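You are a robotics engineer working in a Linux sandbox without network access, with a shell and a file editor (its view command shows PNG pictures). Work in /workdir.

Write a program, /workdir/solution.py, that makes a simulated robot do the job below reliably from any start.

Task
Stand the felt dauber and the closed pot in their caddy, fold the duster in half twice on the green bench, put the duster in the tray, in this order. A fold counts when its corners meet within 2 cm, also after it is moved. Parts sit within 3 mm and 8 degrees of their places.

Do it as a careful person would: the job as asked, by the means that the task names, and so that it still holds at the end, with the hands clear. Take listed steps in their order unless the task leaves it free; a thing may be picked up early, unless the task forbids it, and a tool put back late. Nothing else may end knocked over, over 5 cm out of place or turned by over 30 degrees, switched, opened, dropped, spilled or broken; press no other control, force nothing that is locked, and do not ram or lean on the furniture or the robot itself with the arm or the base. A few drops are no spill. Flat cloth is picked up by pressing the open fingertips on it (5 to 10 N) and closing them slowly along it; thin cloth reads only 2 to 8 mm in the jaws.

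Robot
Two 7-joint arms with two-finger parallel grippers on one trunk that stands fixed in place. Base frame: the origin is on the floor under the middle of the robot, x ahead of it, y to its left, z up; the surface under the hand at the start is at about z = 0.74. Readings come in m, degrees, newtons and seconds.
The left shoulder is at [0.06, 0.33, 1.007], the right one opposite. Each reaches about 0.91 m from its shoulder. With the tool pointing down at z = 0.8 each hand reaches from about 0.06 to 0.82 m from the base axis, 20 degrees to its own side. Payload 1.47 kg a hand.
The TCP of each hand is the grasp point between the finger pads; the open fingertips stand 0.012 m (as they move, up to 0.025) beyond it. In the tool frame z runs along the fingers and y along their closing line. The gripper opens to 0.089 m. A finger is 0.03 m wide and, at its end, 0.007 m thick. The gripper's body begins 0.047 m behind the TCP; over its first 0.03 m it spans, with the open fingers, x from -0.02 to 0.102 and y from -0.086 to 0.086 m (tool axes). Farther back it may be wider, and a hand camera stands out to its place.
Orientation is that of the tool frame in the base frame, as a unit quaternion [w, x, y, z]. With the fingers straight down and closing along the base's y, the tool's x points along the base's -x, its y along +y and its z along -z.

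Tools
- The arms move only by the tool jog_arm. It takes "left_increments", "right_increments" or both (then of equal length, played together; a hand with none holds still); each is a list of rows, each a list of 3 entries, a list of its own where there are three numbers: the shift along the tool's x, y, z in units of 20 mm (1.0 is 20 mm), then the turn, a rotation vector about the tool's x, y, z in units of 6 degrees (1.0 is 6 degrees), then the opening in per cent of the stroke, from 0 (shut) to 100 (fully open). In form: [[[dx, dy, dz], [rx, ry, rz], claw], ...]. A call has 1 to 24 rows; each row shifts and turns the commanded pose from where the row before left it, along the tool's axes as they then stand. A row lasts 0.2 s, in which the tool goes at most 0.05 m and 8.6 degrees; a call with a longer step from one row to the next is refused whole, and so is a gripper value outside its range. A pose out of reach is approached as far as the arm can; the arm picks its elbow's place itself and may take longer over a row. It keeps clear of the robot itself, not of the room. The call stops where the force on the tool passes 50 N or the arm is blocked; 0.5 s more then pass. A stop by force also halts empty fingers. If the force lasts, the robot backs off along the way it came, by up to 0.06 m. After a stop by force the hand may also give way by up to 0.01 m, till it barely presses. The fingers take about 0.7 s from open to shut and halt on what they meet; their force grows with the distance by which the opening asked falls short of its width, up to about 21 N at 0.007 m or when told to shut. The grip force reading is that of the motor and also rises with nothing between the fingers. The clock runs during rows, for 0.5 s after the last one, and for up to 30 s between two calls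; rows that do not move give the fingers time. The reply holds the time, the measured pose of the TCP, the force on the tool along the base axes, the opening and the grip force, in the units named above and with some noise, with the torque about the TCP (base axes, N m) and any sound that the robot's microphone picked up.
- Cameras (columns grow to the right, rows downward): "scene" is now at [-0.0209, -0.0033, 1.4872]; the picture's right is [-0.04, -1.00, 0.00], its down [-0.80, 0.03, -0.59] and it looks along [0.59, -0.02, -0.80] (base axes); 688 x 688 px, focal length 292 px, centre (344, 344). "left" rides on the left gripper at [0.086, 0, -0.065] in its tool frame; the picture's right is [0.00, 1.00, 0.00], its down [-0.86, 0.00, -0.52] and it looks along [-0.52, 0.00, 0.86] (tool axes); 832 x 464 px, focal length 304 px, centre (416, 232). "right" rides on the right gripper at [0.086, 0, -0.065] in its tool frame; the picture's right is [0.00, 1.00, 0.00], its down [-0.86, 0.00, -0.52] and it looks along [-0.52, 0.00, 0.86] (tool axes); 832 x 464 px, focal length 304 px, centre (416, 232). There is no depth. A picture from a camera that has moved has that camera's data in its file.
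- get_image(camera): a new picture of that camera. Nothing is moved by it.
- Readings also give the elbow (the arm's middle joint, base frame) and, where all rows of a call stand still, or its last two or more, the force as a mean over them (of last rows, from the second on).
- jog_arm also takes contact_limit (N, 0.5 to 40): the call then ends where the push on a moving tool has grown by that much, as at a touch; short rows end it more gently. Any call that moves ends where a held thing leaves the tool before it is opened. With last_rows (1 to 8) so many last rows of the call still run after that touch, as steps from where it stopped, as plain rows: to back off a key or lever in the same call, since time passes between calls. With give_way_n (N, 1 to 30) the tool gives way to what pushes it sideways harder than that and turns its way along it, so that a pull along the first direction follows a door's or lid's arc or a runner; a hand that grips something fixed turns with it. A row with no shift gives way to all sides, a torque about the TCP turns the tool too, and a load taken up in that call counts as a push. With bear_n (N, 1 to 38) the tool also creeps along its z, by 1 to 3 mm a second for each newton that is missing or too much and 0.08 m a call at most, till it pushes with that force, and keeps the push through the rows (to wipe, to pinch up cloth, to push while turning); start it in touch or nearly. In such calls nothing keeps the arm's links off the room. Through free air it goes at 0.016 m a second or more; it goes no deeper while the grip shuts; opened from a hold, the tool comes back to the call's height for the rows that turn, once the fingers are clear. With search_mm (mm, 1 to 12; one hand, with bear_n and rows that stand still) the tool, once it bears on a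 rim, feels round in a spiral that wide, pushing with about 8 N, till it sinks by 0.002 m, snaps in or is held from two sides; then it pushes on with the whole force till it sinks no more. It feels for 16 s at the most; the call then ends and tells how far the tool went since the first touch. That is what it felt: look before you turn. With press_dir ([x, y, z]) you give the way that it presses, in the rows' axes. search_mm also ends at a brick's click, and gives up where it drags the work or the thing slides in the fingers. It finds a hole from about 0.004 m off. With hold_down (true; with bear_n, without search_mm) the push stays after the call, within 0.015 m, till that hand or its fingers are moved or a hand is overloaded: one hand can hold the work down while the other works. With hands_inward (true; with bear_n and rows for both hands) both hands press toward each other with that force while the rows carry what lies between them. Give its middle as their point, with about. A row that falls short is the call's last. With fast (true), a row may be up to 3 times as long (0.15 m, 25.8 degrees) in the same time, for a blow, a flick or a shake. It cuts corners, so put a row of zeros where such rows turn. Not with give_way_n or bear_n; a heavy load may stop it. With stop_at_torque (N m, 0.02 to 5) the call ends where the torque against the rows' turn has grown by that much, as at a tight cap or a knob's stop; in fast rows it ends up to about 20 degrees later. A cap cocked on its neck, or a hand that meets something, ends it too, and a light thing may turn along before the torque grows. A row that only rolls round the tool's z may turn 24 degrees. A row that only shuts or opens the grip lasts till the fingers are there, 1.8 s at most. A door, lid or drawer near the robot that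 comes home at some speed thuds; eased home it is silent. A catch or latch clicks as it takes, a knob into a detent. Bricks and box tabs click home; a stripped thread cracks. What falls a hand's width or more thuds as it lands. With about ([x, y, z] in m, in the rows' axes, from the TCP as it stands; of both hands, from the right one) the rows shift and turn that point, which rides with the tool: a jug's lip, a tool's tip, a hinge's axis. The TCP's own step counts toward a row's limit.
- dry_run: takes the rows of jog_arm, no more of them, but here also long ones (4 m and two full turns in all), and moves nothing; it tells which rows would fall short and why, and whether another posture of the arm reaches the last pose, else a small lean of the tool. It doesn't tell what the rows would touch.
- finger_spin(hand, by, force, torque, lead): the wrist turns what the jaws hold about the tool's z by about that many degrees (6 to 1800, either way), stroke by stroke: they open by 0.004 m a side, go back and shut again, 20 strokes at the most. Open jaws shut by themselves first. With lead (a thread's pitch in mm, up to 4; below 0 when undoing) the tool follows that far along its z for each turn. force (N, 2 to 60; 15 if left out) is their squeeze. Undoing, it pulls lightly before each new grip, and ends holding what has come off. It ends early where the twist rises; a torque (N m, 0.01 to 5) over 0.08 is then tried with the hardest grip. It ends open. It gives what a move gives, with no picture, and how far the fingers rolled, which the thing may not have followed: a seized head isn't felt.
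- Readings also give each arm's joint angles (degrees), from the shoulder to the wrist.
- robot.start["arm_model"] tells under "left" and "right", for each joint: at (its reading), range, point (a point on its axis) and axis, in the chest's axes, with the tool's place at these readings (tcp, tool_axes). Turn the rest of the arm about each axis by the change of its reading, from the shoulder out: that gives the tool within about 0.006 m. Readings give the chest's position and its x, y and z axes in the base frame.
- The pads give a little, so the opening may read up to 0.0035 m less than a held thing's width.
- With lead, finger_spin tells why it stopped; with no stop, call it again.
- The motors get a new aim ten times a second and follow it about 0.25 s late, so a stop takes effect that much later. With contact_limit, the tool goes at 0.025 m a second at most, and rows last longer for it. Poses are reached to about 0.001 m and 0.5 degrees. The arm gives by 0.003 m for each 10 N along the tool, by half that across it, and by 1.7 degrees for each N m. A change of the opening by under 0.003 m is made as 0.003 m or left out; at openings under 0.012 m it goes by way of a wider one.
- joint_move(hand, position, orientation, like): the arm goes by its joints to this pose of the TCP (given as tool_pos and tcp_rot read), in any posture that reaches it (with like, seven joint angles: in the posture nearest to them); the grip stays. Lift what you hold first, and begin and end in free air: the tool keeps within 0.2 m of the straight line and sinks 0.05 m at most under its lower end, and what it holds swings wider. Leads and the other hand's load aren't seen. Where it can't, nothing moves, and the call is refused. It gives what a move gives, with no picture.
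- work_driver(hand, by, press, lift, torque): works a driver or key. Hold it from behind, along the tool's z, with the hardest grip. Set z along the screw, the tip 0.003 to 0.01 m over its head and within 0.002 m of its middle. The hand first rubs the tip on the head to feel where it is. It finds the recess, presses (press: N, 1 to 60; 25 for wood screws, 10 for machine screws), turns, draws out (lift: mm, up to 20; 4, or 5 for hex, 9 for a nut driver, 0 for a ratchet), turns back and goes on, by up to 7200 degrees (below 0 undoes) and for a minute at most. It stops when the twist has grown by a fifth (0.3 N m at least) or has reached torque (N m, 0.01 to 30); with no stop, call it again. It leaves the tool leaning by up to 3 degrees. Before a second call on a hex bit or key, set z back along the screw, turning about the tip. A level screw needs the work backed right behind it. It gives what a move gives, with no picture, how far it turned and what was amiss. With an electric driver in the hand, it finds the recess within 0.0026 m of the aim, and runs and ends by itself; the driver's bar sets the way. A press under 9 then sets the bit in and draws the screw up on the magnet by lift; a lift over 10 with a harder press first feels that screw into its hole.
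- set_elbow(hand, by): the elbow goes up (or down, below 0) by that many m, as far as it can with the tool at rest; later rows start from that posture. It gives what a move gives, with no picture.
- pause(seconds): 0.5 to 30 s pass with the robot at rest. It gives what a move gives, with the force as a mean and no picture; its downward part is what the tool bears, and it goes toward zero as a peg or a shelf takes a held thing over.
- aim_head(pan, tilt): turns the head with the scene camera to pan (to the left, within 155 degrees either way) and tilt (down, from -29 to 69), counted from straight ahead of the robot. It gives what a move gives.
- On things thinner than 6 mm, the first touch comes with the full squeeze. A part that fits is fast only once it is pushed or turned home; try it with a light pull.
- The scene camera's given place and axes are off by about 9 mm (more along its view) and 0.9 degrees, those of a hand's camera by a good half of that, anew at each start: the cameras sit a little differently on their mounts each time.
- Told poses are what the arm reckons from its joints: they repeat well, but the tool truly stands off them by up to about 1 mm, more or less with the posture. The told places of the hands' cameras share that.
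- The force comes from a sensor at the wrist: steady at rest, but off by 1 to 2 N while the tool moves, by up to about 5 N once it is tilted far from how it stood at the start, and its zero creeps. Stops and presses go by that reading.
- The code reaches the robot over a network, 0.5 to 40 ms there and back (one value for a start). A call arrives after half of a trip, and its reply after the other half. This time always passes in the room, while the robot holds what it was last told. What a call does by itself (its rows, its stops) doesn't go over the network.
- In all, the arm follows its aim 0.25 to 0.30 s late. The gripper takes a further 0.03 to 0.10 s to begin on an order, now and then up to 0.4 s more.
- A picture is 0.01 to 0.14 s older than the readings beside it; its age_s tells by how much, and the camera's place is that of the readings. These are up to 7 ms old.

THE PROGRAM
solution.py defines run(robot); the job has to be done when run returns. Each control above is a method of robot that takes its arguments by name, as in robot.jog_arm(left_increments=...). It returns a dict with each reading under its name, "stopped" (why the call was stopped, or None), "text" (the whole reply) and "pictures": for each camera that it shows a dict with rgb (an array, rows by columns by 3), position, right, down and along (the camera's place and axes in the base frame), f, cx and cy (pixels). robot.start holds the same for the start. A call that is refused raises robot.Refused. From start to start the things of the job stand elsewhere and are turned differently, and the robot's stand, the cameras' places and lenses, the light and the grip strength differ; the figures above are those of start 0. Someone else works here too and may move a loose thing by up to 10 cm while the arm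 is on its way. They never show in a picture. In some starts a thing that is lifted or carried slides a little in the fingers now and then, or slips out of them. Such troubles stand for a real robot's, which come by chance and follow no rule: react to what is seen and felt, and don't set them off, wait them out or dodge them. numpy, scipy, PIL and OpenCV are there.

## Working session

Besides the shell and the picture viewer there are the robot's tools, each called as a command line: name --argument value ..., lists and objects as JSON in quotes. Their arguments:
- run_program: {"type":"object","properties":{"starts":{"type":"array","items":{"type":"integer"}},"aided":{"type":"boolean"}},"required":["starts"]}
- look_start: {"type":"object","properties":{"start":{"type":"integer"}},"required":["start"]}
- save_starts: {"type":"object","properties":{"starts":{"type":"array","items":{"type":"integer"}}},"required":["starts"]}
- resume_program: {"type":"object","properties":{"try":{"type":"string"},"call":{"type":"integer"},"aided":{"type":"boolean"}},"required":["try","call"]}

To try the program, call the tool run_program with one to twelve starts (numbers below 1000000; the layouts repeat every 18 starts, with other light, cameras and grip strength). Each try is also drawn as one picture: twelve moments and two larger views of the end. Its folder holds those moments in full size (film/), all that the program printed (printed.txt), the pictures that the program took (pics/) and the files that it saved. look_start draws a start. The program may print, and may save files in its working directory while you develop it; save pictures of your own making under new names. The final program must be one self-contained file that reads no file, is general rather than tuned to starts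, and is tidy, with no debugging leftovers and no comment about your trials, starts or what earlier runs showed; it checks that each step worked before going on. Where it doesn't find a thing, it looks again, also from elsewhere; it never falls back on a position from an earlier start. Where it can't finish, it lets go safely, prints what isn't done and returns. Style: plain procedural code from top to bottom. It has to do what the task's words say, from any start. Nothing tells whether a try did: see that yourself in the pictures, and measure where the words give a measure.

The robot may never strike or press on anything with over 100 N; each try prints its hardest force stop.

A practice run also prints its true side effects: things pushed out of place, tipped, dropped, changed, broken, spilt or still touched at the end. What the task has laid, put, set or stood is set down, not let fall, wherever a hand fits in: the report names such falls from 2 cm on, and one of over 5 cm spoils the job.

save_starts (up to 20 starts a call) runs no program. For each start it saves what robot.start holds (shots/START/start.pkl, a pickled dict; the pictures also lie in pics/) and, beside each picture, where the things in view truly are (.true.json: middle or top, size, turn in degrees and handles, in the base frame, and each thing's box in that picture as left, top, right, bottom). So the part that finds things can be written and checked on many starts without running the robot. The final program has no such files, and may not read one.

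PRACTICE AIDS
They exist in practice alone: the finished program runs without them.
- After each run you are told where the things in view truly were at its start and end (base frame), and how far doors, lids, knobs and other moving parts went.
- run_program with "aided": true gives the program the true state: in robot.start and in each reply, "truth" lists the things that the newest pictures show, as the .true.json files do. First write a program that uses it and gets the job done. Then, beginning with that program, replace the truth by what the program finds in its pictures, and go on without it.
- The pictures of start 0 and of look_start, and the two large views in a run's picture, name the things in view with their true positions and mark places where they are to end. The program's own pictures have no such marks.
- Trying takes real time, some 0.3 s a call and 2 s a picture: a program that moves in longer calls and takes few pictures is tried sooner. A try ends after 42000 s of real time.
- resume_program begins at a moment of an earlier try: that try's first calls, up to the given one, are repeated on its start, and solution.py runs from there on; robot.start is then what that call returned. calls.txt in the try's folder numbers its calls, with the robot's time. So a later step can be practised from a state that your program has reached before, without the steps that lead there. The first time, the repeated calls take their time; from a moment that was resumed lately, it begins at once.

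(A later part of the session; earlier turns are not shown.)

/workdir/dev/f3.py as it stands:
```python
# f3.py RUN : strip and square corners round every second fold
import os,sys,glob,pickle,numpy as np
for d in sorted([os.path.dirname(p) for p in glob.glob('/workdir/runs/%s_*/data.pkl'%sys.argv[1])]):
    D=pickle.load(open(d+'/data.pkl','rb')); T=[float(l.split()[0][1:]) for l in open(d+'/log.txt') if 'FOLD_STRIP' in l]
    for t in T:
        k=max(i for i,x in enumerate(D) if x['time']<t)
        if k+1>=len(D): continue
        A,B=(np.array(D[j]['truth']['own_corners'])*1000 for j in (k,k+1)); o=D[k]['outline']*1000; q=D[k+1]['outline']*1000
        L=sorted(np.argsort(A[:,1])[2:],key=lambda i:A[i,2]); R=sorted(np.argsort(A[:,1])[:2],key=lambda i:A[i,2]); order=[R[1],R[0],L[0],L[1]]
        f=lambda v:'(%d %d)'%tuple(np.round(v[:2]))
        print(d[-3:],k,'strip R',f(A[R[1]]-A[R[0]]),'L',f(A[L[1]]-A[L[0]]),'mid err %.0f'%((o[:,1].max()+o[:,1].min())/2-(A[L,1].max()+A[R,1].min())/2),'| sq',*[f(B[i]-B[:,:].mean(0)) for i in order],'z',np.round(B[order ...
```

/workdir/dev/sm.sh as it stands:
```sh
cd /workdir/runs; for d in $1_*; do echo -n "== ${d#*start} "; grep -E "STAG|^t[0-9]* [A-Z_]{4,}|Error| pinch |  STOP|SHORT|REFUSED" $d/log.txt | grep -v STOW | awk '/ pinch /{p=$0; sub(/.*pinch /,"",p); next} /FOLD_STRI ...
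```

run_program --starts '[187,200,201,202,203,204,205,206,207,208,209,210]' --aided true

```text
start 187: the program ran to its end; ended at 888 s after 444 calls; force stops 0; side effects: none; picture: runs/152_start187/film.png
truly, at the start (base frame, m): caddy middle [0.339, -0.058, 0.748], turned 94.0 degrees; turned pot middle [0.253, -0.005, 0.759], turned 162.0 degrees; turned lid middle [0.343, -0.228, 0.756], turned 124.0 degrees; felt dauber middle [0.246, -0.236, 0.767], turned 8.0 degrees; duster middle [0.428, 0.191, 0.76], its own corners [[0.462, 0.236, 0.741], [0.516, 0.152, 0.756], [0.332, 0.146, 0.741], [0.406, 0.27, 0.742]], 26% lying open; green bench top [0.54, -0.27, 0.74], turned 180.0 degrees; tray top [0.563, -0.161, 0.745], turned -93.0 degrees; maple pillar middle [0.312, -0.323, 0.822], turned -90.0 degrees; maple pillar middle [0.312, -0.371, 0.822], turned -90.0 degrees; maple pillar middle [0.312, -0.419, 0.822], turned -90.0 degrees; red candle middle [0.258, -0.323, 0.78], turned -90.0 degrees; tray middle [0.563, -0.161, 0.755], turned -93.0 degrees; vane wheel middle [0.478, -0.38, 0.763], turned -90.0 degrees; red candle middle [0.258, -0.371, 0.78], turned -90.0 degrees; maple pillar middle [0.312, -0.467, 0.822], turned -90.0 degrees; pillar rack middle [0.285, -0.395, 0.752], turned -90.0 degrees
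truly, at the end (base frame, m): caddy middle [0.341, -0.055, 0.748], turned 94.0 degrees; turned pot middle [0.343, -0.083, 0.763], turned 171.0 degrees; turned lid middle [0.343, -0.083, 0.79], turned 124.0 degrees; felt dauber middle [0.337, -0.012, 0.771], turned 18.0 degrees; duster middle [0.548, -0.122, 0.759], its own corners [[0.471, 0.001, 0.741], [0.642, -0.096, 0.746], [0.641, -0.093, 0.748], [0.541, 0.0, 0.746]], 36% lying open; green bench top [0.54, -0.27, 0.74], turned 180.0 degrees; tray top [0.563, -0.161, 0.745], turned -93.0 degrees; maple pillar middle [0.312, -0.467, 0.822], turned -90.0 degrees; red tape gun middle [0.404, 0.5, 0.769], turned 0.0 degrees; maple pillar middle [0.312, -0.419, 0.822], turned -90.0 degrees; pyramid base middle [0.445, -0.59, 0.755], turned -90.0 degrees; fan shaft middle [0.258, -0.734, 0.825], turned -90.0 degrees; turned tree middle [0.258, -0.546, 0.783], turned -90.0 degrees; turned tree middle [0.258, -0.593, 0.783], turned -90.0 degrees; maple pillar middle [0.312, -0.371, 0.822], turned -90.0 degrees; turned tree middle [0.258, -0.64, 0.783], turned -90.0 degrees
truly, parts that move: postal carton right wall turns from 90 (shut) to 0 (open) degrees: 2 at the start, 2 to 2 on the way, 2 at the end; postal carton back wall turns from 90 (shut) to 0 (open) degrees: 178 at the start, 178 to 178 on the way, 178 at the end; postal carton back top flap turns from 90 (shut) to 0 (open) degrees: 0 at the start, 0 to 0 on the way, 0 at the end; postal carton right bottom flap turns from 90 (shut) to 0 (open) degrees: -0 at the start, -0 to -0 on the way, -0 at the end; postal carton back bottom flap turns from 90 (shut) to 0 (open) degrees: 0 at the start, 0 to 0 on the way, 0 at the end; postal carton left wall turns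 from 90 (shut) to 0 (open) degrees: 2 at the start, 2 to 2 on the way, 2 at the end; postal carton left top flap turns from 90 (shut) to 0 (open) degrees: 0 at the start, 0 to 0 on the way, 0 at the end
Not done: time.

start 200: the program ran to its end; ended at 531 s after 282 calls; force stops 0; side effects: none; picture: runs/152_start200/film.png
truly, at the start (base frame, m): caddy middle [0.46, -0.245, 0.748], turned -75.0 degrees; turned pot middle [0.45, -0.071, 0.759], turned 76.0 degrees; turned lid middle [0.348, -0.209, 0.756], turned -109.0 degrees; felt dauber middle [0.335, -0.069, 0.767], turned -178.0 degrees; duster middle [0.507, 0.125, 0.756], its own corners [[0.525, 0.175, 0.741], [0.609, 0.163, 0.755], [0.42, 0.036, 0.741], [0.459, 0.19, 0.741]], 27% lying open; green bench top [0.64, -0.32, 0.74], turned 180.0 degrees; tray top [0.649, -0.207, 0.745], turned -81.0 degrees; maple pillar middle [0.412, -0.373, 0.822], turned -90.0 degrees; maple pillar middle [0.412, -0.421, 0.822], turned -90.0 degrees; red candle middle [0.358, -0.373, 0.78], turned -90.0 degrees; maple pillar middle [0.412, -0.469, 0.822], turned -90.0 degrees; red candle middle [0.358, -0.421, 0.78], turned -90.0 degrees; maple pillar middle [0.412, -0.517, 0.822], turned -90.0 degrees; red candle middle [0.358, -0.469, 0.78], turned -90.0 degrees; pillar rack middle [0.385, -0.445, 0.752], turned -90.0 degrees; vane wheel middle [0.578, -0.43, 0.763], turned -90.0 degrees
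truly, at the end (base frame, m): caddy middle [0.461, -0.245, 0.748], turned -75.0 degrees; turned pot middle [0.454, -0.217, 0.763], turned 77.0 degrees; turned lid middle [0.455, -0.217, 0.79], turned -109.0 degrees; felt dauber middle [0.473, -0.286, 0.771], turned -178.0 degrees; duster middle [0.647, -0.213, 0.751], its own corners [[0.718, -0.135, 0.747], [0.701, -0.129, 0.747], [0.729, -0.152, 0.746], [0.714, -0.136, 0.746]], 25% lying open; green bench top [0.64, -0.32, 0.74], turned 180.0 degrees; tray top [0.649, -0.207, 0.745], turned -81.0 degrees; maple pillar middle [0.412, -0.517, 0.822], turned -90.0 degrees; maple pillar middle [0.412, -0.469, 0.822], turned -90.0 degrees; maple pillar middle [0.412, -0.421, 0.822], turned -90.0 degrees; turned tree middle [0.358, -0.596, 0.783], turned -90.0 degrees; red candle middle [0.358, -0.517, 0.78], turned -90.0 degrees; turned tree middle [0.358, -0.643, 0.783], turned -90.0 degrees; red candle middle [0.358, -0.469, 0.78], turned -90.0 degrees; maple pillar middle [0.412, -0.373, 0.822], turned -90.0 degrees; fan shaft middle [0.358, -0.784, 0.825], turned -90.0 degrees
truly, parts that move: postal carton right bottom flap turns from 90 (shut) to 0 (open) degrees: -0 at the start, -0 to -0 on the way, -0 at the end; postal carton back bottom flap turns from 90 (shut) to 0 (open) degrees: 0 at the start, 0 to 0 on the way, 0 at the end; postal carton right wall turns from 90 (shut) to 0 (open) degrees: 2 at the start, 2 to 2 on the way, 2 at the end; postal carton back wall turns from 90 (shut) to 0 (open) degrees: 178 at the start, 178 to 178 on the way, 178 at the end; postal carton right top flap turns from 90 (shut) to 0 (open) degrees: -0 at the start, -0 to -0 on the way, -0 at the end; postal carton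 back top flap turns from 90 (shut) to 0 (open) degrees: 0 at the start, 0 to 0 on the way, 0 at the end; postal carton front bottom flap turns from 90 (shut) to 0 (open) degrees: 0 at the start, 0 to 0 on the way, 0 at the end; postal carton left bottom flap turns from 90 (shut) to 0 (open) degrees: 0 at the start, 0 to 0 on the way, 0 at the end
Not done: time.

start 201: the program ran to its end; ended at 417 s after 224 calls; force stops 0; side effects: none; picture: runs/152_start201/film.png
truly, at the start (base frame, m): caddy middle [0.4, -0.1, 0.748], turned -90.0 degrees; turned pot middle [0.301, -0.05, 0.759], turned 38.0 degrees; turned lid middle [0.372, 0.063, 0.756], turned -110.0 degrees; felt dauber middle [0.384, -0.203, 0.767], turned 22.0 degrees; duster middle [0.463, 0.233, 0.756], its own corners [[0.508, 0.251, 0.741], [0.549, 0.168, 0.761], [0.335, 0.225, 0.741], [0.469, 0.322, 0.741]], 29% lying open; green bench top [0.59, -0.22, 0.74], turned 180.0 degrees; tray top [0.589, -0.086, 0.745], turned -80.0 degrees; maple pillar middle [0.362, -0.273, 0.822], turned -90.0 degrees; maple pillar middle [0.362, -0.321, 0.822], turned -90.0 degrees; maple pillar middle [0.362, -0.369, 0.822], turned -90.0 degrees; red candle middle [0.308, -0.273, 0.78], turned -90.0 degrees; red candle middle [0.308, -0.321, 0.78], turned -90.0 degrees; maple pillar middle [0.362, -0.417, 0.822], turned -90.0 degrees; vane wheel middle [0.528, -0.33, 0.763], turned -90.0 degrees; pillar rack middle [0.335, -0.345, 0.752], turned -90.0 degrees; red candle middle [0.308, -0.369, 0.78], turned -90.0 degrees
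truly, at the end (base frame, m): caddy middle [0.401, -0.099, 0.748], turned -90.0 degrees; turned pot middle [0.401, -0.071, 0.763], turned 39.0 degrees; turned lid middle [0.401, -0.071, 0.79], turned -110.0 degrees; felt dauber middle [0.401, -0.142, 0.771], turned 24.0 degrees; duster middle [0.589, -0.084, 0.748], its own corners [[0.648, 0.005, 0.747], [0.647, 0.004, 0.749], [0.648, 0.002, 0.75], [0.647, 0.0, 0.746]], 26% lying open; green bench top [0.59, -0.22, 0.74], turned 180.0 degrees; tray top [0.589, -0.086, 0.745], turned -80.0 degrees; fan shaft middle [0.308, -0.684, 0.825], turned -90.0 degrees; maple pillar middle [0.362, -0.417, 0.822], turned -90.0 degrees; red tape gun middle [0.454, 0.55, 0.769], turned 0.0 degrees; turned tree middle [0.308, -0.543, 0.783], turned -90.0 degrees; turned tree middle [0.308, -0.59, 0.783], turned -90.0 degrees; turned tree middle [0.308, -0.496, 0.783], turned -90.0 degrees; turned tree middle [0.308, -0.637, 0.783], turned -90.0 degrees; maple pillar middle [0.362, -0.369, 0.822], turned -90.0 degrees; pyramid base middle [0.495, -0.54, 0.755], turned -90.0 degrees
truly, parts that move: postal carton back wall turns from 90 (shut) to 0 (open) degrees: 178 at the start, 178 to 178 on the way, 178 at the end; postal carton back bottom flap turns from 90 (shut) to 0 (open) degrees: 0 at the start, 0 to 0 on the way, 0 at the end; postal carton back top flap turns from 90 (shut) to 0 (open) degrees: 0 at the start, 0 to 0 on the way, 0 at the end
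Done.

start 202: the program ran to its end; ended at 456 s after 244 calls; force stops 0; side effects: none; picture: runs/152_start202/film.png
truly, at the start (base frame, m): caddy middle [0.518, -0.281, 0.748], turned -90.0 degrees; turned pot middle [0.507, -0.072, 0.759], turned 168.0 degrees; turned lid middle [0.422, -0.22, 0.756], turned -19.0 degrees; felt dauber middle [0.38, -0.342, 0.767], turned 67.0 degrees; duster middle [0.518, 0.073, 0.76], its own corners [[0.546, 0.123, 0.741], [0.608, 0.043, 0.754], [0.413, 0.011, 0.741], [0.496, 0.153, 0.742]], 26% lying open; green bench top [0.69, -0.37, 0.74], turned -180.0 degrees; tray top [0.699, -0.222, 0.745], turned -75.0 degrees; maple pillar middle [0.462, -0.423, 0.822], turned -90.0 degrees; maple pillar middle [0.462, -0.471, 0.822], turned -90.0 degrees; maple pillar middle [0.462, -0.519, 0.822], turned -90.0 degrees; red candle middle [0.408, -0.423, 0.78], turned -90.0 degrees; maple pillar middle [0.462, -0.567, 0.822], turned -90.0 degrees; red candle middle [0.408, -0.471, 0.78], turned -90.0 degrees; red candle middle [0.408, -0.519, 0.78], turned -90.0 degrees; pillar rack middle [0.435, -0.495, 0.752], turned -90.0 degrees; red candle middle [0.408, -0.567, 0.78], turned -90.0 degrees
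truly, at the end (base frame, m): caddy middle [0.519, -0.283, 0.748], turned -90.0 degrees; turned pot middle [0.52, -0.255, 0.763], turned 168.0 degrees; turned lid middle [0.519, -0.255, 0.79], turned -19.0 degrees; felt dauber middle [0.519, -0.325, 0.771], turned 67.0 degrees; duster middle [0.702, -0.222, 0.748], its own corners [[0.755, -0.128, 0.747], [0.752, -0.134, 0.763], [0.757, -0.139, 0.746], [0.751, -0.128, 0.746]], 26% lying open; green bench top [0.69, -0.37, 0.74], turned -180.0 degrees; tray top [0.699, -0.222, 0.745], turned -75.0 degrees; maple pillar middle [0.462, -0.567, 0.822], turned -90.0 degrees; maple pillar middle [0.462, -0.519, 0.822], turned -90.0 degrees; maple pillar middle [0.462, -0.471, 0.822], turned -90.0 degrees; maple pillar middle [0.462, -0.423, 0.822], turned -90.0 degrees; red candle middle [0.408, -0.567, 0.78], turned -90.0 degrees; red candle middle [0.408, -0.519, 0.78], turned -90.0 degrees; turned tree middle [0.408, -0.646, 0.783], turned -90.0 degrees; red candle middle [0.408, -0.471, 0.78], turned -90.0 degrees; turned tree middle [0.408, -0.693, 0.783], turned -90.0 degrees
truly, parts that move: postal carton back bottom flap turns from 90 (shut) to 0 (open) degrees: 0 at the start, 0 to 0 on the way, 0 at the end; postal carton right bottom flap turns from 90 (shut) to 0 (open) degrees: -0 at the start, -0 to -0 on the way, -0 at the end; postal carton back wall turns from 90 (shut) to 0 (open) degrees: 178 at the start, 178 to 178 on the way, 178 at the end; postal carton right wall turns from 90 (shut) to 0 (open) degrees: 2 at the start, 2 to 2 on the way, 2 at the end; postal carton back top flap turns from 90 (shut) to 0 (open) degrees: 0 at the start, 0 to 0 on the way, 0 at the end; postal carton front bottom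 flap turns from 90 (shut) to 0 (open) degrees: 0 at the start, 0 to 0 on the way, 0 at the end; postal carton left bottom flap turns from 90 (shut) to 0 (open) degrees: 0 at the start, 0 to 0 on the way, 0 at the end; postal carton left wall turns from 90 (shut) to 0 (open) degrees: 2 at the start, 2 to 2 on the way, 2 at the end
Done.

start 203: the program ran to its end; ended at 596 s after 313 calls; force stops 0; side effects: none; picture: runs/152_start203/film.png
truly, at the start (base frame, m): caddy middle [0.511, -0.266, 0.748], turned -82.0 degrees; turned pot middle [0.378, -0.12, 0.759], turned 31.0 degrees; turned lid middle [0.373, -0.261, 0.756], turned -38.0 degrees; felt dauber middle [0.516, -0.116, 0.767], turned -38.0 degrees; duster middle [0.598, 0.041, 0.76], its own corners [[0.625, 0.08, 0.742], [0.69, 0.018, 0.755], [0.502, -0.021, 0.741], [0.567, 0.115, 0.742]], 26% lying open; green bench top [0.69, -0.37, 0.74], turned 180.0 degrees; tray top [0.707, -0.244, 0.745], turned -70.0 degrees; maple pillar middle [0.462, -0.423, 0.822], turned -90.0 degrees; red candle middle [0.408, -0.423, 0.78], turned -90.0 degrees; maple pillar middle [0.462, -0.471, 0.822], turned -90.0 degrees; red candle middle [0.408, -0.471, 0.78], turned -90.0 degrees; maple pillar middle [0.462, -0.519, 0.822], turned -90.0 degrees; red candle middle [0.408, -0.519, 0.78], turned -90.0 degrees; pillar rack middle [0.435, -0.495, 0.752], turned -90.0 degrees; maple pillar middle [0.462, -0.567, 0.822], turned -90.0 degrees; red candle middle [0.408, -0.567, 0.78], turned -90.0 degrees
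truly, at the end (base frame, m): caddy middle [0.512, -0.267, 0.748], turned -82.0 degrees; turned pot middle [0.509, -0.239, 0.763], turned 28.0 degrees; turned lid middle [0.509, -0.24, 0.79], turned -36.0 degrees; felt dauber middle [0.518, -0.309, 0.771], turned -39.0 degrees; duster middle [0.677, -0.211, 0.759], its own corners [[0.557, -0.122, 0.741], [0.586, -0.114, 0.771], [0.75, -0.17, 0.747], [0.762, -0.15, 0.746]], 32% lying open; green bench top [0.69, -0.37, 0.74], turned 180.0 degrees; tray top [0.707, -0.244, 0.745], turned -70.0 degrees; maple pillar middle [0.462, -0.567, 0.822], turned -90.0 degrees; maple pillar middle [0.462, -0.519, 0.822], turned -90.0 degrees; maple pillar middle [0.462, -0.471, 0.822], turned -90.0 degrees; maple pillar middle [0.462, -0.423, 0.822], turned -90.0 degrees; red candle middle [0.408, -0.567, 0.78], turned -90.0 degrees; red candle middle [0.408, -0.519, 0.78], turned -90.0 degrees; turned tree middle [0.408, -0.646, 0.783], turned -90.0 degrees; red candle middle [0.408, -0.471, 0.78], turned -90.0 degrees; turned tree middle [0.408, -0.693, 0.783], turned -90.0 degrees
truly, parts that move: postal carton right bottom flap turns from 90 (shut) to 0 (open) degrees: -0 at the start, -0 to -0 on the way, -0 at the end; postal carton back bottom flap turns from 90 (shut) to 0 (open) degrees: 0 at the start, 0 to 0 on the way, 0 at the end; postal carton right wall turns from 90 (shut) to 0 (open) degrees: 2 at the start, 2 to 2 on the way, 2 at the end; postal carton back wall turns from 90 (shut) to 0 (open) degrees: 178 at the start, 178 to 178 on the way, 178 at the end; postal carton back top flap turns from 90 (shut) to 0 (open) degrees: 0 at the start, 0 to 0 on the way, 0 at the end; postal carton front bottom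 flap turns from 90 (shut) to 0 (open) degrees: 0 at the start, 0 to 0 on the way, 0 at the end; postal carton left bottom flap turns from 90 (shut) to 0 (open) degrees: 0 at the start, 0 to 0 on the way, 0 at the end; postal carton left wall turns from 90 (shut) to 0 (open) degrees: 2 at the start, 2 to 2 on the way, 2 at the end
Not done: time.

start 204: the program ran to its end; ended at 642 s after 334 calls; force stops 0; side effects: none; picture: runs/152_start204/film.png
truly, at the start (base frame, m): caddy middle [0.502, -0.127, 0.748], turned -113.0 degrees; turned pot middle [0.394, -0.167, 0.759], turned 98.0 degrees; turned lid middle [0.402, -0.294, 0.756], turned -164.0 degrees; felt dauber middle [0.409, -0.109, 0.767], turned 7.0 degrees; duster middle [0.532, 0.132, 0.764], its own corners [[0.552, 0.165, 0.74], [0.623, 0.13, 0.757], [0.443, 0.057, 0.742], [0.479, 0.193, 0.741]], 25% lying open; green bench top [0.69, -0.32, 0.74], turned 180.0 degrees; tray top [0.704, -0.176, 0.745], turned -94.0 degrees; maple pillar middle [0.462, -0.373, 0.822], turned -90.0 degrees; maple pillar middle [0.462, -0.421, 0.822], turned -90.0 degrees; red candle middle [0.408, -0.373, 0.78], turned -90.0 degrees; red candle middle [0.408, -0.421, 0.78], turned -90.0 degrees; maple pillar middle [0.462, -0.469, 0.822], turned -90.0 degrees; red candle middle [0.408, -0.469, 0.78], turned -90.0 degrees; maple pillar middle [0.462, -0.517, 0.822], turned -90.0 degrees; pillar rack middle [0.435, -0.445, 0.752], turned -90.0 degrees; red candle middle [0.408, -0.517, 0.78], turned -90.0 degrees
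truly, at the end (base frame, m): caddy middle [0.502, -0.127, 0.748], turned -113.0 degrees; turned pot middle [0.513, -0.101, 0.763], turned 99.0 degrees; turned lid middle [0.513, -0.101, 0.79], turned -164.0 degrees; felt dauber middle [0.485, -0.166, 0.771], turned 7.0 degrees; duster middle [0.438, 0.109, 0.746], its own corners [[0.533, 0.16, 0.747], [0.448, 0.161, 0.741], [0.465, 0.213, 0.741], [0.52, 0.173, 0.741]], 29% lying open; green bench top [0.69, -0.32, 0.74], turned 180.0 degrees; tray top [0.704, -0.176, 0.745], turned -94.0 degrees; maple pillar middle [0.462, -0.517, 0.822], turned -90.0 degrees; maple pillar middle [0.462, -0.469, 0.822], turned -90.0 degrees; maple pillar middle [0.462, -0.421, 0.822], turned -90.0 degrees; turned tree middle [0.408, -0.596, 0.783], turned -90.0 degrees; red candle middle [0.408, -0.517, 0.78], turned -90.0 degrees; turned tree middle [0.408, -0.643, 0.783], turned -90.0 degrees; red candle middle [0.408, -0.469, 0.78], turned -90.0 degrees; fan shaft middle [0.408, -0.784, 0.825], turned -90.0 degrees; maple pillar middle [0.462, -0.373, 0.822], turned -90.0 degrees
truly, parts that move: postal carton right bottom flap turns from 90 (shut) to 0 (open) degrees: -0 at the start, -0 to -0 on the way, -0 at the end; postal carton back bottom flap turns from 90 (shut) to 0 (open) degrees: 0 at the start, 0 to 0 on the way, 0 at the end; postal carton right wall turns from 90 (shut) to 0 (open) degrees: 2 at the start, 2 to 2 on the way, 2 at the end; postal carton back wall turns from 90 (shut) to 0 (open) degrees: 178 at the start, 178 to 178 on the way, 178 at the end; postal carton right top flap turns from 90 (shut) to 0 (open) degrees: -0 at the start, -0 to -0 on the way, -0 at the end; postal carton back top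 flap turns from 90 (shut) to 0 (open) degrees: 0 at the start, 0 to 0 on the way, 0 at the end
Not done: time.

start 205: the program ran to its end; ended at 461 s after 252 calls; force stops 0; side effects: none; picture: runs/152_start205/film.png
truly, at the start (base frame, m): caddy middle [0.339, -0.058, 0.748], turned 94.0 degrees; turned pot middle [0.253, -0.005, 0.759], turned 162.0 degrees; turned lid middle [0.343, -0.228, 0.756], turned 124.0 degrees; felt dauber middle [0.246, -0.236, 0.767], turned 8.0 degrees; duster middle [0.428, 0.191, 0.76], its own corners [[0.462, 0.236, 0.741], [0.516, 0.152, 0.756], [0.332, 0.146, 0.741], [0.406, 0.27, 0.742]], 26% lying open; green bench top [0.54, -0.27, 0.74], turned 180.0 degrees; tray top [0.563, -0.161, 0.745], turned -93.0 degrees; maple pillar middle [0.312, -0.323, 0.822], turned -90.0 degrees; maple pillar middle [0.312, -0.371, 0.822], turned -90.0 degrees; tray middle [0.563, -0.161, 0.755], turned -93.0 degrees; red candle middle [0.258, -0.323, 0.78], turned -90.0 degrees; maple pillar middle [0.312, -0.419, 0.822], turned -90.0 degrees; vane wheel middle [0.478, -0.38, 0.763], turned -90.0 degrees; red candle middle [0.258, -0.371, 0.78], turned -90.0 degrees; maple pillar middle [0.312, -0.467, 0.822], turned -90.0 degrees; pillar rack middle [0.285, -0.395, 0.752], turned -90.0 degrees
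truly, at the end (base frame, m): caddy middle [0.339, -0.058, 0.748], turned 94.0 degrees; turned pot middle [0.341, -0.086, 0.763], turned 171.0 degrees; turned lid middle [0.341, -0.086, 0.79], turned 124.0 degrees; felt dauber middle [0.336, -0.015, 0.771], turned 10.0 degrees; duster middle [0.563, -0.164, 0.749], its own corners [[0.643, -0.092, 0.746], [0.634, -0.089, 0.746], [0.636, -0.093, 0.747], [0.638, -0.1, 0.746]], 25% lying open; green bench top [0.54, -0.27, 0.74], turned 180.0 degrees; tray top [0.563, -0.161, 0.745], turned -93.0 degrees; maple pillar middle [0.312, -0.467, 0.822], turned -90.0 degrees; red tape gun middle [0.404, 0.5, 0.769], turned 0.0 degrees; maple pillar middle [0.312, -0.419, 0.822], turned -90.0 degrees; pyramid base middle [0.445, -0.59, 0.755], turned -90.0 degrees; fan shaft middle [0.258, -0.734, 0.825], turned -90.0 degrees; turned tree middle [0.258, -0.546, 0.783], turned -90.0 degrees; turned tree middle [0.258, -0.593, 0.783], turned -90.0 degrees; maple pillar middle [0.312, -0.371, 0.822], turned -90.0 degrees; turned tree middle [0.258, -0.64, 0.783], turned -90.0 degrees
truly, parts that move: postal carton back wall turns from 90 (shut) to 0 (open) degrees: 178 at the start, 178 to 178 on the way, 178 at the end; postal carton back top flap turns from 90 (shut) to 0 (open) degrees: 0 at the start, 0 to 0 on the way, 0 at the end; postal carton back bottom flap turns from 90 (shut) to 0 (open) degrees: 0 at the start, 0 to 0 on the way, 0 at the end; postal carton left wall turns from 90 (shut) to 0 (open) degrees: 2 at the start, 2 to 2 on the way, 2 at the end; postal carton left top flap turns from 90 (shut) to 0 (open) degrees: 0 at the start, 0 to 0 on the way, 0 at the end; postal carton front bottom flap turns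 from 90 (shut) to 0 (open) degrees: 0 at the start, 0 to 0 on the way, 0 at the end
Done.

start 206: the program ran to its end; ended at 590 s after 316 calls; force stops 0; side effects: none; picture: runs/152_start206/film.png
truly, at the start (base frame, m): caddy middle [0.555, -0.335, 0.748], turned -90.0 degrees; turned pot middle [0.569, -0.099, 0.759], turned 23.0 degrees; turned lid middle [0.452, -0.361, 0.756], turned -164.0 degrees; felt dauber middle [0.513, -0.217, 0.767], turned -41.0 degrees; duster middle [0.57, 0.064, 0.757], its own corners [[0.614, 0.089, 0.741], [0.664, 0.023, 0.756], [0.46, 0.037, 0.741], [0.566, 0.152, 0.741]], 29% lying open; green bench top [0.74, -0.42, 0.74], turned 180.0 degrees; tray top [0.739, -0.306, 0.745], turned -83.0 degrees; maple pillar middle [0.512, -0.473, 0.822], turned -90.0 degrees; red candle middle [0.458, -0.473, 0.78], turned -90.0 degrees; maple pillar middle [0.512, -0.521, 0.822], turned -90.0 degrees; red candle middle [0.458, -0.521, 0.78], turned -90.0 degrees; maple pillar middle [0.512, -0.569, 0.822], turned -90.0 degrees; red candle middle [0.458, -0.569, 0.78], turned -90.0 degrees; pillar rack middle [0.485, -0.545, 0.752], turned -90.0 degrees
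truly, at the end (base frame, m): caddy middle [0.556, -0.335, 0.748], turned -90.0 degrees; turned pot middle [0.557, -0.307, 0.763], turned 23.0 degrees; turned lid middle [0.557, -0.307, 0.79], turned -163.0 degrees; felt dauber middle [0.556, -0.378, 0.771], turned -40.0 degrees; duster middle [0.738, -0.309, 0.749], its own corners [[0.803, -0.223, 0.746], [0.786, -0.218, 0.748], [0.812, -0.247, 0.747], [0.801, -0.223, 0.746]], 26% lying open; green bench top [0.74, -0.42, 0.74], turned 180.0 degrees; tray top [0.739, -0.306, 0.745], turned -83.0 degrees; maple pillar middle [0.512, -0.569, 0.822], turned -90.0 degrees; maple pillar middle [0.512, -0.521, 0.822], turned -90.0 degrees; maple pillar middle [0.512, -0.617, 0.822], turned -90.0 degrees; maple pillar middle [0.512, -0.473, 0.822], turned -90.0 degrees; red candle middle [0.458, -0.569, 0.78], turned -90.0 degrees; red candle middle [0.458, -0.521, 0.78], turned -90.0 degrees; red candle middle [0.458, -0.617, 0.78], turned -90.0 degrees; red candle middle [0.458, -0.473, 0.78], turned -90.0 degrees; turned tree middle [0.458, -0.696, 0.783], turned -90.0 degrees
truly, parts that move: postal carton right bottom flap turns from 90 (shut) to 0 (open) degrees: -0 at the start, -0 to -0 on the way, -0 at the end; postal carton back bottom flap turns from 90 (shut) to 0 (open) degrees: 0 at the start, 0 to 0 on the way, 0 at the end; postal carton right wall turns from 90 (shut) to 0 (open) degrees: 2 at the start, 2 to 2 on the way, 2 at the end; postal carton back wall turns from 90 (shut) to 0 (open) degrees: 178 at the start, 178 to 178 on the way, 178 at the end; postal carton front bottom flap turns from 90 (shut) to 0 (open) degrees: 0 at the start, 0 to 0 on the way, 0 at the end; postal carton left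 bottom flap turns from 90 (shut) to 0 (open) degrees: 0 at the start, 0 to 0 on the way, 0 at the end; postal carton left wall turns from 90 (shut) to 0 (open) degrees: 2 at the start, 2 to 2 on the way, 2 at the end; postal carton back top flap turns from 90 (shut) to 0 (open) degrees: 0 at the start, 0 to 0 on the way, 0 at the end
Not done: time.

start 207: the program ran to its end; ended at 526 s after 281 calls; force stops 0; side effects: none; picture: runs/152_start207/film.png
truly, at the start (base frame, m): caddy middle [0.55, -0.15, 0.748], turned -90.0 degrees; turned pot middle [0.454, -0.072, 0.759], turned 52.0 degrees; turned lid middle [0.629, 0.04, 0.756], turned -150.0 degrees; felt dauber middle [0.463, -0.211, 0.767], turned 125.0 degrees; duster middle [0.57, 0.16, 0.759], its own corners [[0.598, 0.207, 0.743], [0.664, 0.144, 0.766], [0.479, 0.098, 0.741], [0.52, 0.248, 0.743]], 28% lying open; green bench top [0.74, -0.27, 0.74], turned 180.0 degrees; tray top [0.726, -0.149, 0.745], turned -101.0 degrees; maple pillar middle [0.512, -0.323, 0.822], turned -90.0 degrees; maple pillar middle [0.512, -0.371, 0.822], turned -90.0 degrees; red candle middle [0.458, -0.323, 0.78], turned -90.0 degrees; maple pillar middle [0.512, -0.419, 0.822], turned -90.0 degrees; red candle middle [0.458, -0.371, 0.78], turned -90.0 degrees; maple pillar middle [0.512, -0.467, 0.822], turned -90.0 degrees; pillar rack middle [0.485, -0.395, 0.752], turned -90.0 degrees; red candle middle [0.458, -0.419, 0.78], turned -90.0 degrees; vane wheel middle [0.678, -0.38, 0.763], turned -90.0 degrees
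truly, at the end (base frame, m): caddy middle [0.55, -0.15, 0.748], turned -90.0 degrees; turned pot middle [0.55, -0.121, 0.763], turned 52.0 degrees; turned lid middle [0.551, -0.121, 0.79], turned -149.0 degrees; felt dauber middle [0.551, -0.193, 0.771], turned 125.0 degrees; duster middle [0.723, -0.146, 0.749], its own corners [[0.785, -0.085, 0.746], [0.806, -0.082, 0.747], [0.807, -0.085, 0.75], [0.773, -0.12, 0.746]], 26% lying open; green bench top [0.74, -0.27, 0.74], turned 180.0 degrees; tray top [0.726, -0.149, 0.745], turned -101.0 degrees; fan shaft middle [0.458, -0.734, 0.825], turned -90.0 degrees; maple pillar middle [0.512, -0.467, 0.822], turned -90.0 degrees; turned tree middle [0.458, -0.546, 0.783], turned -90.0 degrees; turned tree middle [0.458, -0.593, 0.783], turned -90.0 degrees; turned tree middle [0.458, -0.64, 0.783], turned -90.0 degrees; maple pillar middle [0.512, -0.419, 0.822], turned -90.0 degrees; red candle middle [0.458, -0.467, 0.78], turned -90.0 degrees; turned tree middle [0.458, -0.687, 0.783], turned -90.0 degrees; tree rack middle [0.458, -0.64, 0.765], turned -90.0 degrees
truly, parts that move: postal carton right bottom flap turns from 90 (shut) to 0 (open) degrees: -0 at the start, -0 to -0 on the way, -0 at the end; postal carton back bottom flap turns from 90 (shut) to 0 (open) degrees: 0 at the start, 0 to 0 on the way, 0 at the end; postal carton back wall turns from 90 (shut) to 0 (open) degrees: 178 at the start, 178 to 178 on the way, 178 at the end; postal carton back top flap turns from 90 (shut) to 0 (open) degrees: 0 at the start, 0 to 0 on the way, 0 at the end; postal carton front bottom flap turns from 90 (shut) to 0 (open) degrees: 0 at the start, 0 to 0 on the way, 0 at the end
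Done.

start 208: the program ran to its end; ended at 498 s after 273 calls; force stops 0; side effects: none; picture: runs/152_start208/film.png
truly, at the start (base frame, m): caddy middle [0.469, -0.256, 0.748], turned -92.0 degrees; turned pot middle [0.392, -0.113, 0.759], turned -137.0 degrees; turned lid middle [0.342, -0.277, 0.756], turned -88.0 degrees; felt dauber middle [0.331, -0.351, 0.767], turned -37.0 degrees; duster middle [0.56, 0.101, 0.76], its own corners [[0.599, 0.137, 0.745], [0.66, 0.079, 0.76], [0.456, 0.049, 0.741], [0.549, 0.181, 0.743]], 28% lying open; green bench top [0.64, -0.37, 0.74], turned 180.0 degrees; tray top [0.647, -0.24, 0.745], turned -88.0 degrees; maple pillar middle [0.412, -0.423, 0.822], turned -90.0 degrees; maple pillar middle [0.412, -0.471, 0.822], turned -90.0 degrees; red candle middle [0.358, -0.423, 0.78], turned -90.0 degrees; maple pillar middle [0.412, -0.519, 0.822], turned -90.0 degrees; red candle middle [0.358, -0.471, 0.78], turned -90.0 degrees; red candle middle [0.358, -0.519, 0.78], turned -90.0 degrees; maple pillar middle [0.412, -0.567, 0.822], turned -90.0 degrees; pillar rack middle [0.385, -0.495, 0.752], turned -90.0 degrees; red tape gun middle [0.504, 0.4, 0.769], turned 0.0 degrees
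truly, at the end (base frame, m): caddy middle [0.469, -0.257, 0.748], turned -92.0 degrees; turned pot middle [0.47, -0.228, 0.763], turned -136.0 degrees; turned lid middle [0.471, -0.228, 0.79], turned -87.0 degrees; felt dauber middle [0.469, -0.299, 0.771], turned -37.0 degrees; duster middle [0.64, -0.198, 0.757], its own corners [[0.537, -0.117, 0.765], [0.683, -0.081, 0.741], [0.721, -0.163, 0.747], [0.726, -0.162, 0.746]], 36% lying open; green bench top [0.64, -0.37, 0.74], turned 180.0 degrees; tray top [0.647, -0.24, 0.745], turned -88.0 degrees; maple pillar middle [0.412, -0.567, 0.822], turned -90.0 degrees; maple pillar middle [0.412, -0.519, 0.822], turned -90.0 degrees; maple pillar middle [0.412, -0.471, 0.822], turned -90.0 degrees; maple pillar middle [0.412, -0.423, 0.822], turned -90.0 degrees; red candle middle [0.358, -0.567, 0.78], turned -90.0 degrees; red candle middle [0.358, -0.519, 0.78], turned -90.0 degrees; turned tree middle [0.358, -0.646, 0.783], turned -90.0 degrees; red candle middle [0.358, -0.471, 0.78], turned -90.0 degrees; postal carton back bottom flap middle [0.391, 0.6, 0.751], turned to 0.0 degrees (shut 90.0, open 0.0)
truly, parts that move: postal carton right bottom flap turns from 90 (shut) to 0 (open) degrees: -0 at the start, -0 to -0 on the way, -0 at the end; postal carton right wall turns from 90 (shut) to 0 (open) degrees: 2 at the start, 2 to 2 on the way, 2 at the end; postal carton back bottom flap turns from 90 (shut) to 0 (open) degrees: 0 at the start, 0 to 0 on the way, 0 at the end; postal carton back wall turns from 90 (shut) to 0 (open) degrees: 178 at the start, 178 to 178 on the way, 178 at the end; postal carton back top flap turns from 90 (shut) to 0 (open) degrees: 0 at the start, 0 to 0 on the way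, 0 at the end
Not done: time.

start 209: the program ran to its end; ended at 463 s after 241 calls; force stops 0; side effects: none; picture: runs/152_start209/film.png
truly, at the start (base frame, m): caddy middle [0.335, -0.141, 0.748], turned -95.0 degrees; turned pot middle [0.237, -0.301, 0.759], turned 61.0 degrees; turned lid middle [0.231, -0.189, 0.756], turned -128.0 degrees; felt dauber middle [0.345, -0.034, 0.767], turned 106.0 degrees; duster middle [0.373, 0.157, 0.758], its own corners [[0.406, 0.203, 0.741], [0.467, 0.12, 0.763], [0.27, 0.104, 0.741], [0.341, 0.233, 0.741]], 27% lying open; green bench top [0.54, -0.32, 0.74], turned 180.0 degrees; tray top [0.54, -0.164, 0.745], turned -68.0 degrees; maple pillar middle [0.312, -0.373, 0.822], turned -90.0 degrees; maple pillar middle [0.312, -0.421, 0.822], turned -90.0 degrees; tray middle [0.54, -0.164, 0.755], turned -68.0 degrees; maple pillar middle [0.312, -0.469, 0.822], turned -90.0 degrees; red candle middle [0.258, -0.373, 0.78], turned -90.0 degrees; red candle middle [0.258, -0.421, 0.78], turned -90.0 degrees; maple pillar middle [0.312, -0.517, 0.822], turned -90.0 degrees; vane wheel middle [0.478, -0.43, 0.763], turned -90.0 degrees; pillar rack middle [0.285, -0.445, 0.752], turned -90.0 degrees
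truly, at the end (base frame, m): caddy middle [0.336, -0.143, 0.748], turned -95.0 degrees; turned pot middle [0.339, -0.116, 0.763], turned 61.0 degrees; turned lid middle [0.339, -0.116, 0.79], turned -128.0 degrees; felt dauber middle [0.332, -0.186, 0.771], turned 103.0 degrees; duster middle [0.54, -0.16, 0.748], its own corners [[0.582, -0.066, 0.747], [0.577, -0.064, 0.756], [0.578, -0.067, 0.757], [0.581, -0.067, 0.746]], 26% lying open; green bench top [0.54, -0.32, 0.74], turned 180.0 degrees; tray top [0.54, -0.164, 0.745], turned -68.0 degrees; maple pillar middle [0.312, -0.517, 0.822], turned -90.0 degrees; maple pillar middle [0.312, -0.469, 0.822], turned -90.0 degrees; maple pillar middle [0.312, -0.421, 0.822], turned -90.0 degrees; red tape gun middle [0.404, 0.45, 0.769], turned 0.0 degrees; pyramid base middle [0.445, -0.64, 0.755], turned -90.0 degrees; maple pillar middle [0.312, -0.373, 0.822], turned -90.0 degrees; postal carton right wall middle [0.38, 0.62, 0.744], turned to 2.0 degrees (shut 90.0, open 0.0); postal carton back wall middle [0.38, 0.65, 0.751], turned to 178.0 degrees (shut 90.0, open 0.0); turned tree middle [0.258, -0.596, 0.783], turned -90.0 degrees
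truly, parts that move: postal carton right wall turns from 90 (shut) to 0 (open) degrees: 2 at the start, 2 to 2 on the way, 2 at the end; postal carton back wall turns from 90 (shut) to 0 (open) degrees: 178 at the start, 178 to 178 on the way, 178 at the end; postal carton back top flap turns from 90 (shut) to 0 (open) degrees: 0 at the start, 0 to 0 on the way, 0 at the end; postal carton right bottom flap turns from 90 (shut) to 0 (open) degrees: -0 at the start, -0 to -0 on the way, -0 at the end; postal carton back bottom flap turns from 90 (shut) to 0 (open) degrees: 0 at the start, 0 to 0 on the way, 0 at the end; postal carton left wall turns from 90 (shut) to 0 (open) degrees: 2 at the start, 2 to 2 on the way, 2 at the end; postal carton left top flap turns from 90 (shut) to 0 (open) degrees: 0 at the start, 0 to 0 on the way, 0 at the end
Done.

start 210: the program ran to its end; ended at 839 s after 434 calls; force stops 0; side effects: none; picture: runs/152_start210/film.png
truly, at the start (base frame, m): caddy middle [0.362, -0.191, 0.748], turned -90.0 degrees; turned pot middle [0.374, -0.062, 0.759], turned 154.0 degrees; turned lid middle [0.27, -0.208, 0.756], turned 119.0 degrees; felt dauber middle [0.294, -0.285, 0.767], turned 69.0 degrees; duster middle [0.426, 0.143, 0.76], its own corners [[0.452, 0.2, 0.741], [0.522, 0.138, 0.761], [0.326, 0.075, 0.741], [0.396, 0.222, 0.741]], 27% lying open; green bench top [0.54, -0.32, 0.74], turned 180.0 degrees; tray top [0.554, -0.215, 0.745], turned -93.0 degrees; maple pillar middle [0.312, -0.373, 0.822], turned -90.0 degrees; maple pillar middle [0.312, -0.421, 0.822], turned -90.0 degrees; maple pillar middle [0.312, -0.469, 0.822], turned -90.0 degrees; vane wheel middle [0.478, -0.43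, 0.763], turned -90.0 degrees; maple pillar middle [0.312, -0.517, 0.822], turned -90.0 degrees; red candle middle [0.258, -0.373, 0.78], turned -90.0 degrees; tray middle [0.554, -0.215, 0.755], turned -93.0 degrees; red candle middle [0.258, -0.421, 0.78], turned -90.0 degrees; pillar rack middle [0.285, -0.445, 0.752], turned -90.0 degrees
truly, at the end (base frame, m): caddy middle [0.362, -0.191, 0.748], turned -90.0 degrees; turned pot middle [0.362, -0.162, 0.763], turned 154.0 degrees; turned lid middle [0.363, -0.162, 0.79], turned 120.0 degrees; felt dauber middle [0.361, -0.233, 0.771], turned 69.0 degrees; duster middle [0.598, 0.101, 0.741], its own corners [[0.767, 0.247, 0.741], [0.737, -0.065, 0.743], [0.433, -0.047, 0.742], [0.469, 0.248, 0.741]], 98% lying open; green bench top [0.54, -0.32, 0.74], turned 180.0 degrees; tray top [0.554, -0.215, 0.745], turned -93.0 degrees; maple pillar middle [0.312, -0.517, 0.822], turned -90.0 degrees; maple pillar middle [0.312, -0.469, 0.822], turned -90.0 degrees; maple pillar middle [0.312, -0.421, 0.822], turned -90.0 degrees; red tape gun middle [0.404, 0.45, 0.769], turned 0.0 degrees; pyramid base middle [0.445, -0.64, 0.755], turned -90.0 degrees; postal carton right wall middle [0.38, 0.62, 0.744], turned to 2.0 degrees (shut 90.0, open 0.0); postal carton back wall middle [0.38, 0.65, 0.751], turned to 178.0 degrees (shut 90.0, open 0.0); maple pillar middle [0.312, -0.373, 0.822], turned -90.0 degrees; postal carton back top flap middle [0.469, 0.65, 0.751], turned to 0.0 degrees (shut 90.0, open 0.0)
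truly, parts that move: postal carton right wall turns from 90 (shut) to 0 (open) degrees: 2 at the start, 2 to 2 on the way, 2 at the end; postal carton back wall turns from 90 (shut) to 0 (open) degrees: 178 at the start, 178 to 178 on the way, 178 at the end; postal carton back top flap turns from 90 (shut) to 0 (open) degrees: 0 at the start, 0 to 0 on the way, 0 at the end; postal carton right bottom flap turns from 90 (shut) to 0 (open) degrees: -0 at the start, -0 to -0 on the way, -0 at the end; postal carton back bottom flap turns from 90 (shut) to 0 (open) degrees: 0 at the start, 0 to 0 on the way, 0 at the end; postal carton left wall turns from 90 (shut) to 0 (open) degrees: 2 at the start, 2 to 2 on the way, 2 at the end; postal carton left top flap turns from 90 (shut) to 0 (open) degrees: 0 at the start, 0 to 0 on the way, 0 at the end; postal carton front bottom flap turns from 90 (shut) to 0 (open) degrees: 0 at the start, 0 to 0 on the way, 0 at the end
Not done: time.
```

```bash
cd /workdir; sh dev/sm.sh 152; python3 dev/f3.py 152; grep -h LAYERS runs/152_*/log.txt | cut -d' ' -f3- | tr '\n' ';'
```

```text
== 187 S S S S S S |702 F1 LAYERS l7.6,r6.7>l2.7>l2.7 = 2.7 2.7 F2[7.6, 6.7] FORCED LAYERS r4.0>r2.1>r2.1 = 2.1 IN[4.0] LAY False 
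== 200 S S S |363 F1 LAYERS l8.4,r1.6>l3.6,r1.6>r2.0 = 3.6 2.0 F2[8.4, 1.6] E19 (-12 14)g25 FORCED LAYERS r11.6>r2.8 = 2.8 IN[11.6] E36 (-27 24)g36 LAY False 
== 201 S S |274 F1 LAYERS l3.1,r2.9 = 3.1 2.9 F2[3.1, 2.9] E17 (8 -15)g16 LAYERS r6.0 = 3.1 IN[6.0] E2 (-2 1)g5 LAY True END411 
== 202 S S |316 F1 LAYERS l2.4,r3.1>l2.7 = 2.7 3.1 F2[2.4, 3.1] E11 (7 8)g16 LAYERS r4.8 = 4.8 IN[4.8] E12 (9 8)g18 LAY True END451 
== 203 S S S |410 F1 LAYERS l3.6,r2.1>r2.1>r2.1 = 3.6 2.1 F2[3.6, 2.1] E19 (-9 16)g18 FORCED LAYERS r11.7>r12.0>r12.0 = 12.0 IN[11.7] LAY False 
== 204 S S S S |554 F1 LAYERS l3.6,r2.3>l2.3,r3.6>l2.0 = 2.0 3.6 F2[3.6, 2.3] 
== 205 S |313 F1 LAYERS l6.9,r6.9>r2.0>r2.0 = 3.6 2.0 F2[6.9, 6.9] E4 (-4 2)g13 LAYERS r6.9 = 5.3 IN[6.9] E8 (-8 2)g12 LAY True END456 
== 206 S S S |396 F1 LAYERS l8.8,r2.3>r2.3>r2.3 = 3.6 2.3 F2[8.8, 2.3] E28 (-20 20)g29 FORCED LAYERS r11.6>r4.0>r2.9 = 2.9 IN[11.6] E38 (-25 29)g39 LAY False 
== 207 S S S |389 F1 LAYERS l7.1,r7.5 = 6.8 3.1 F2[7.1, 7.5] E5 (-5 1)g15 LAYERS r5.4 = 3.7 IN[5.4] E6 (1 -6)g50 LAY True END521 
== 208 S S S |343 F1 LAYERS l3.6,r6.8 = 3.6 6.5 F2[3.6, 6.8] E5 (-5 2)g10 LAYERS r2.1>r3.2>r2.1 = 2.1 IN[2.1] LAY False 
== 209 S S |335 F1 LAYERS l8.4,r2.9 = 3.5 2.9 F2[8.4, 2.9] E13 (13 -3)g17 LAYERS r3.5 = 3.2 IN[3.5] E9 (7 -6)g11 LAY True END457 
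== 210 S S S |399 F1 S S S S 
187 12 strip R (6 10) L (-1 6) mid err 1 | sq (8 -44) (-24 -12) (-10 43) (27 13) z [1, 1, 1, 1]
200 6 strip R (5 8) L (5 6) mid err 2 | sq (-3 -2) (2 5) (-8 7) (9 -11) z [1, 1, 2, 3]
201 4 strip R (5 8) L (1 3) mid err 4 | sq (5 -9) (1 3) (-3 5) (-2 0) z [1, 1, 3, 4]
202 5 strip R (-2 3) L (-4 -3) mid err -3 | sq (0 -10) (-3 4) (3 6) (0 0) z [1, 1, 1, 14]
203 7 strip R (4 4) L (-4 -2) mid err 2 | sq (-1 -1) (-2 6) (0 6) (4 -11) z [1, 1, 3, 5]
204 11 strip R (4 4) L (6 -3) mid err -1 | sq (-44 -16) (42 -17) (-26 36) (28 -4) z [1, 7, 1, 1]
205 4 strip R (5 7) L (4 2) mid err 1 | sq (4 -6) (2 4) (-4 4) (-2 -2) z [1, 1, 1, 3]
206 7 strip R (4 5) L (1 0) mid err 2 | sq (4 -6) (-8 10) (-5 10) (9 -14) z [1, 1, 1, 1]
207 7 strip R (0 4) L (-3 1) mid err -3 | sq (3 -8) (-1 2) (-1 0) (-2 6) z [1, 1, 3, 1]
208 6 strip R (6 5) L (6 4) mid err 1 | sq (-1 -6) (1 1) (-1 4) (2 1) z [0, 1, 1, 7]
209 5 strip R (6 1) L (-2 2) mid err 0 | sq (3 -4) (0 0) (0 0) (-4 2) z [1, 1, 16, 15]
l7.6,r6.7>l2.7>l2.7 = 2.7 2.7;r4.0>r2.1>r2.1 = 2.1;l8.4,r1.6>l3.6,r1.6>r2.0 = 3.6 2.0;r11.6>r2.8 = 2.8;l3.1,r2.9 = 3.1 2.9;r6.0 = 3.1;l2.4,r3.1>l2.7 = 2.7 3.1;r4.8 = 4.8;l3.6,r2.1>r2.1>r2.1 = 3.6 2.1;r11.7>r12.0>r12.0 = 12.0;l3.6,r2.3>l2.3,r3.6>l2.0 = 2.0 3.6;l6.9,r6.9>r2.0>r2.0 = 3.6 2.0;r6.9 = 5.3;l8.8,r2.3>r2.3>r2.3 = 3.6 2.3;r11.6>r4.0>r2.9 = 2.9;l7.1,r7.5 = 6.8 3.1;r5.4 = 3.7;l3.6,r6.8 = 3.6 6.5;r2.1>r3.2>r2.1 = 2.1;l8.4,r2.9 = 3.5 2.9;r3.5 = 3.2;
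```

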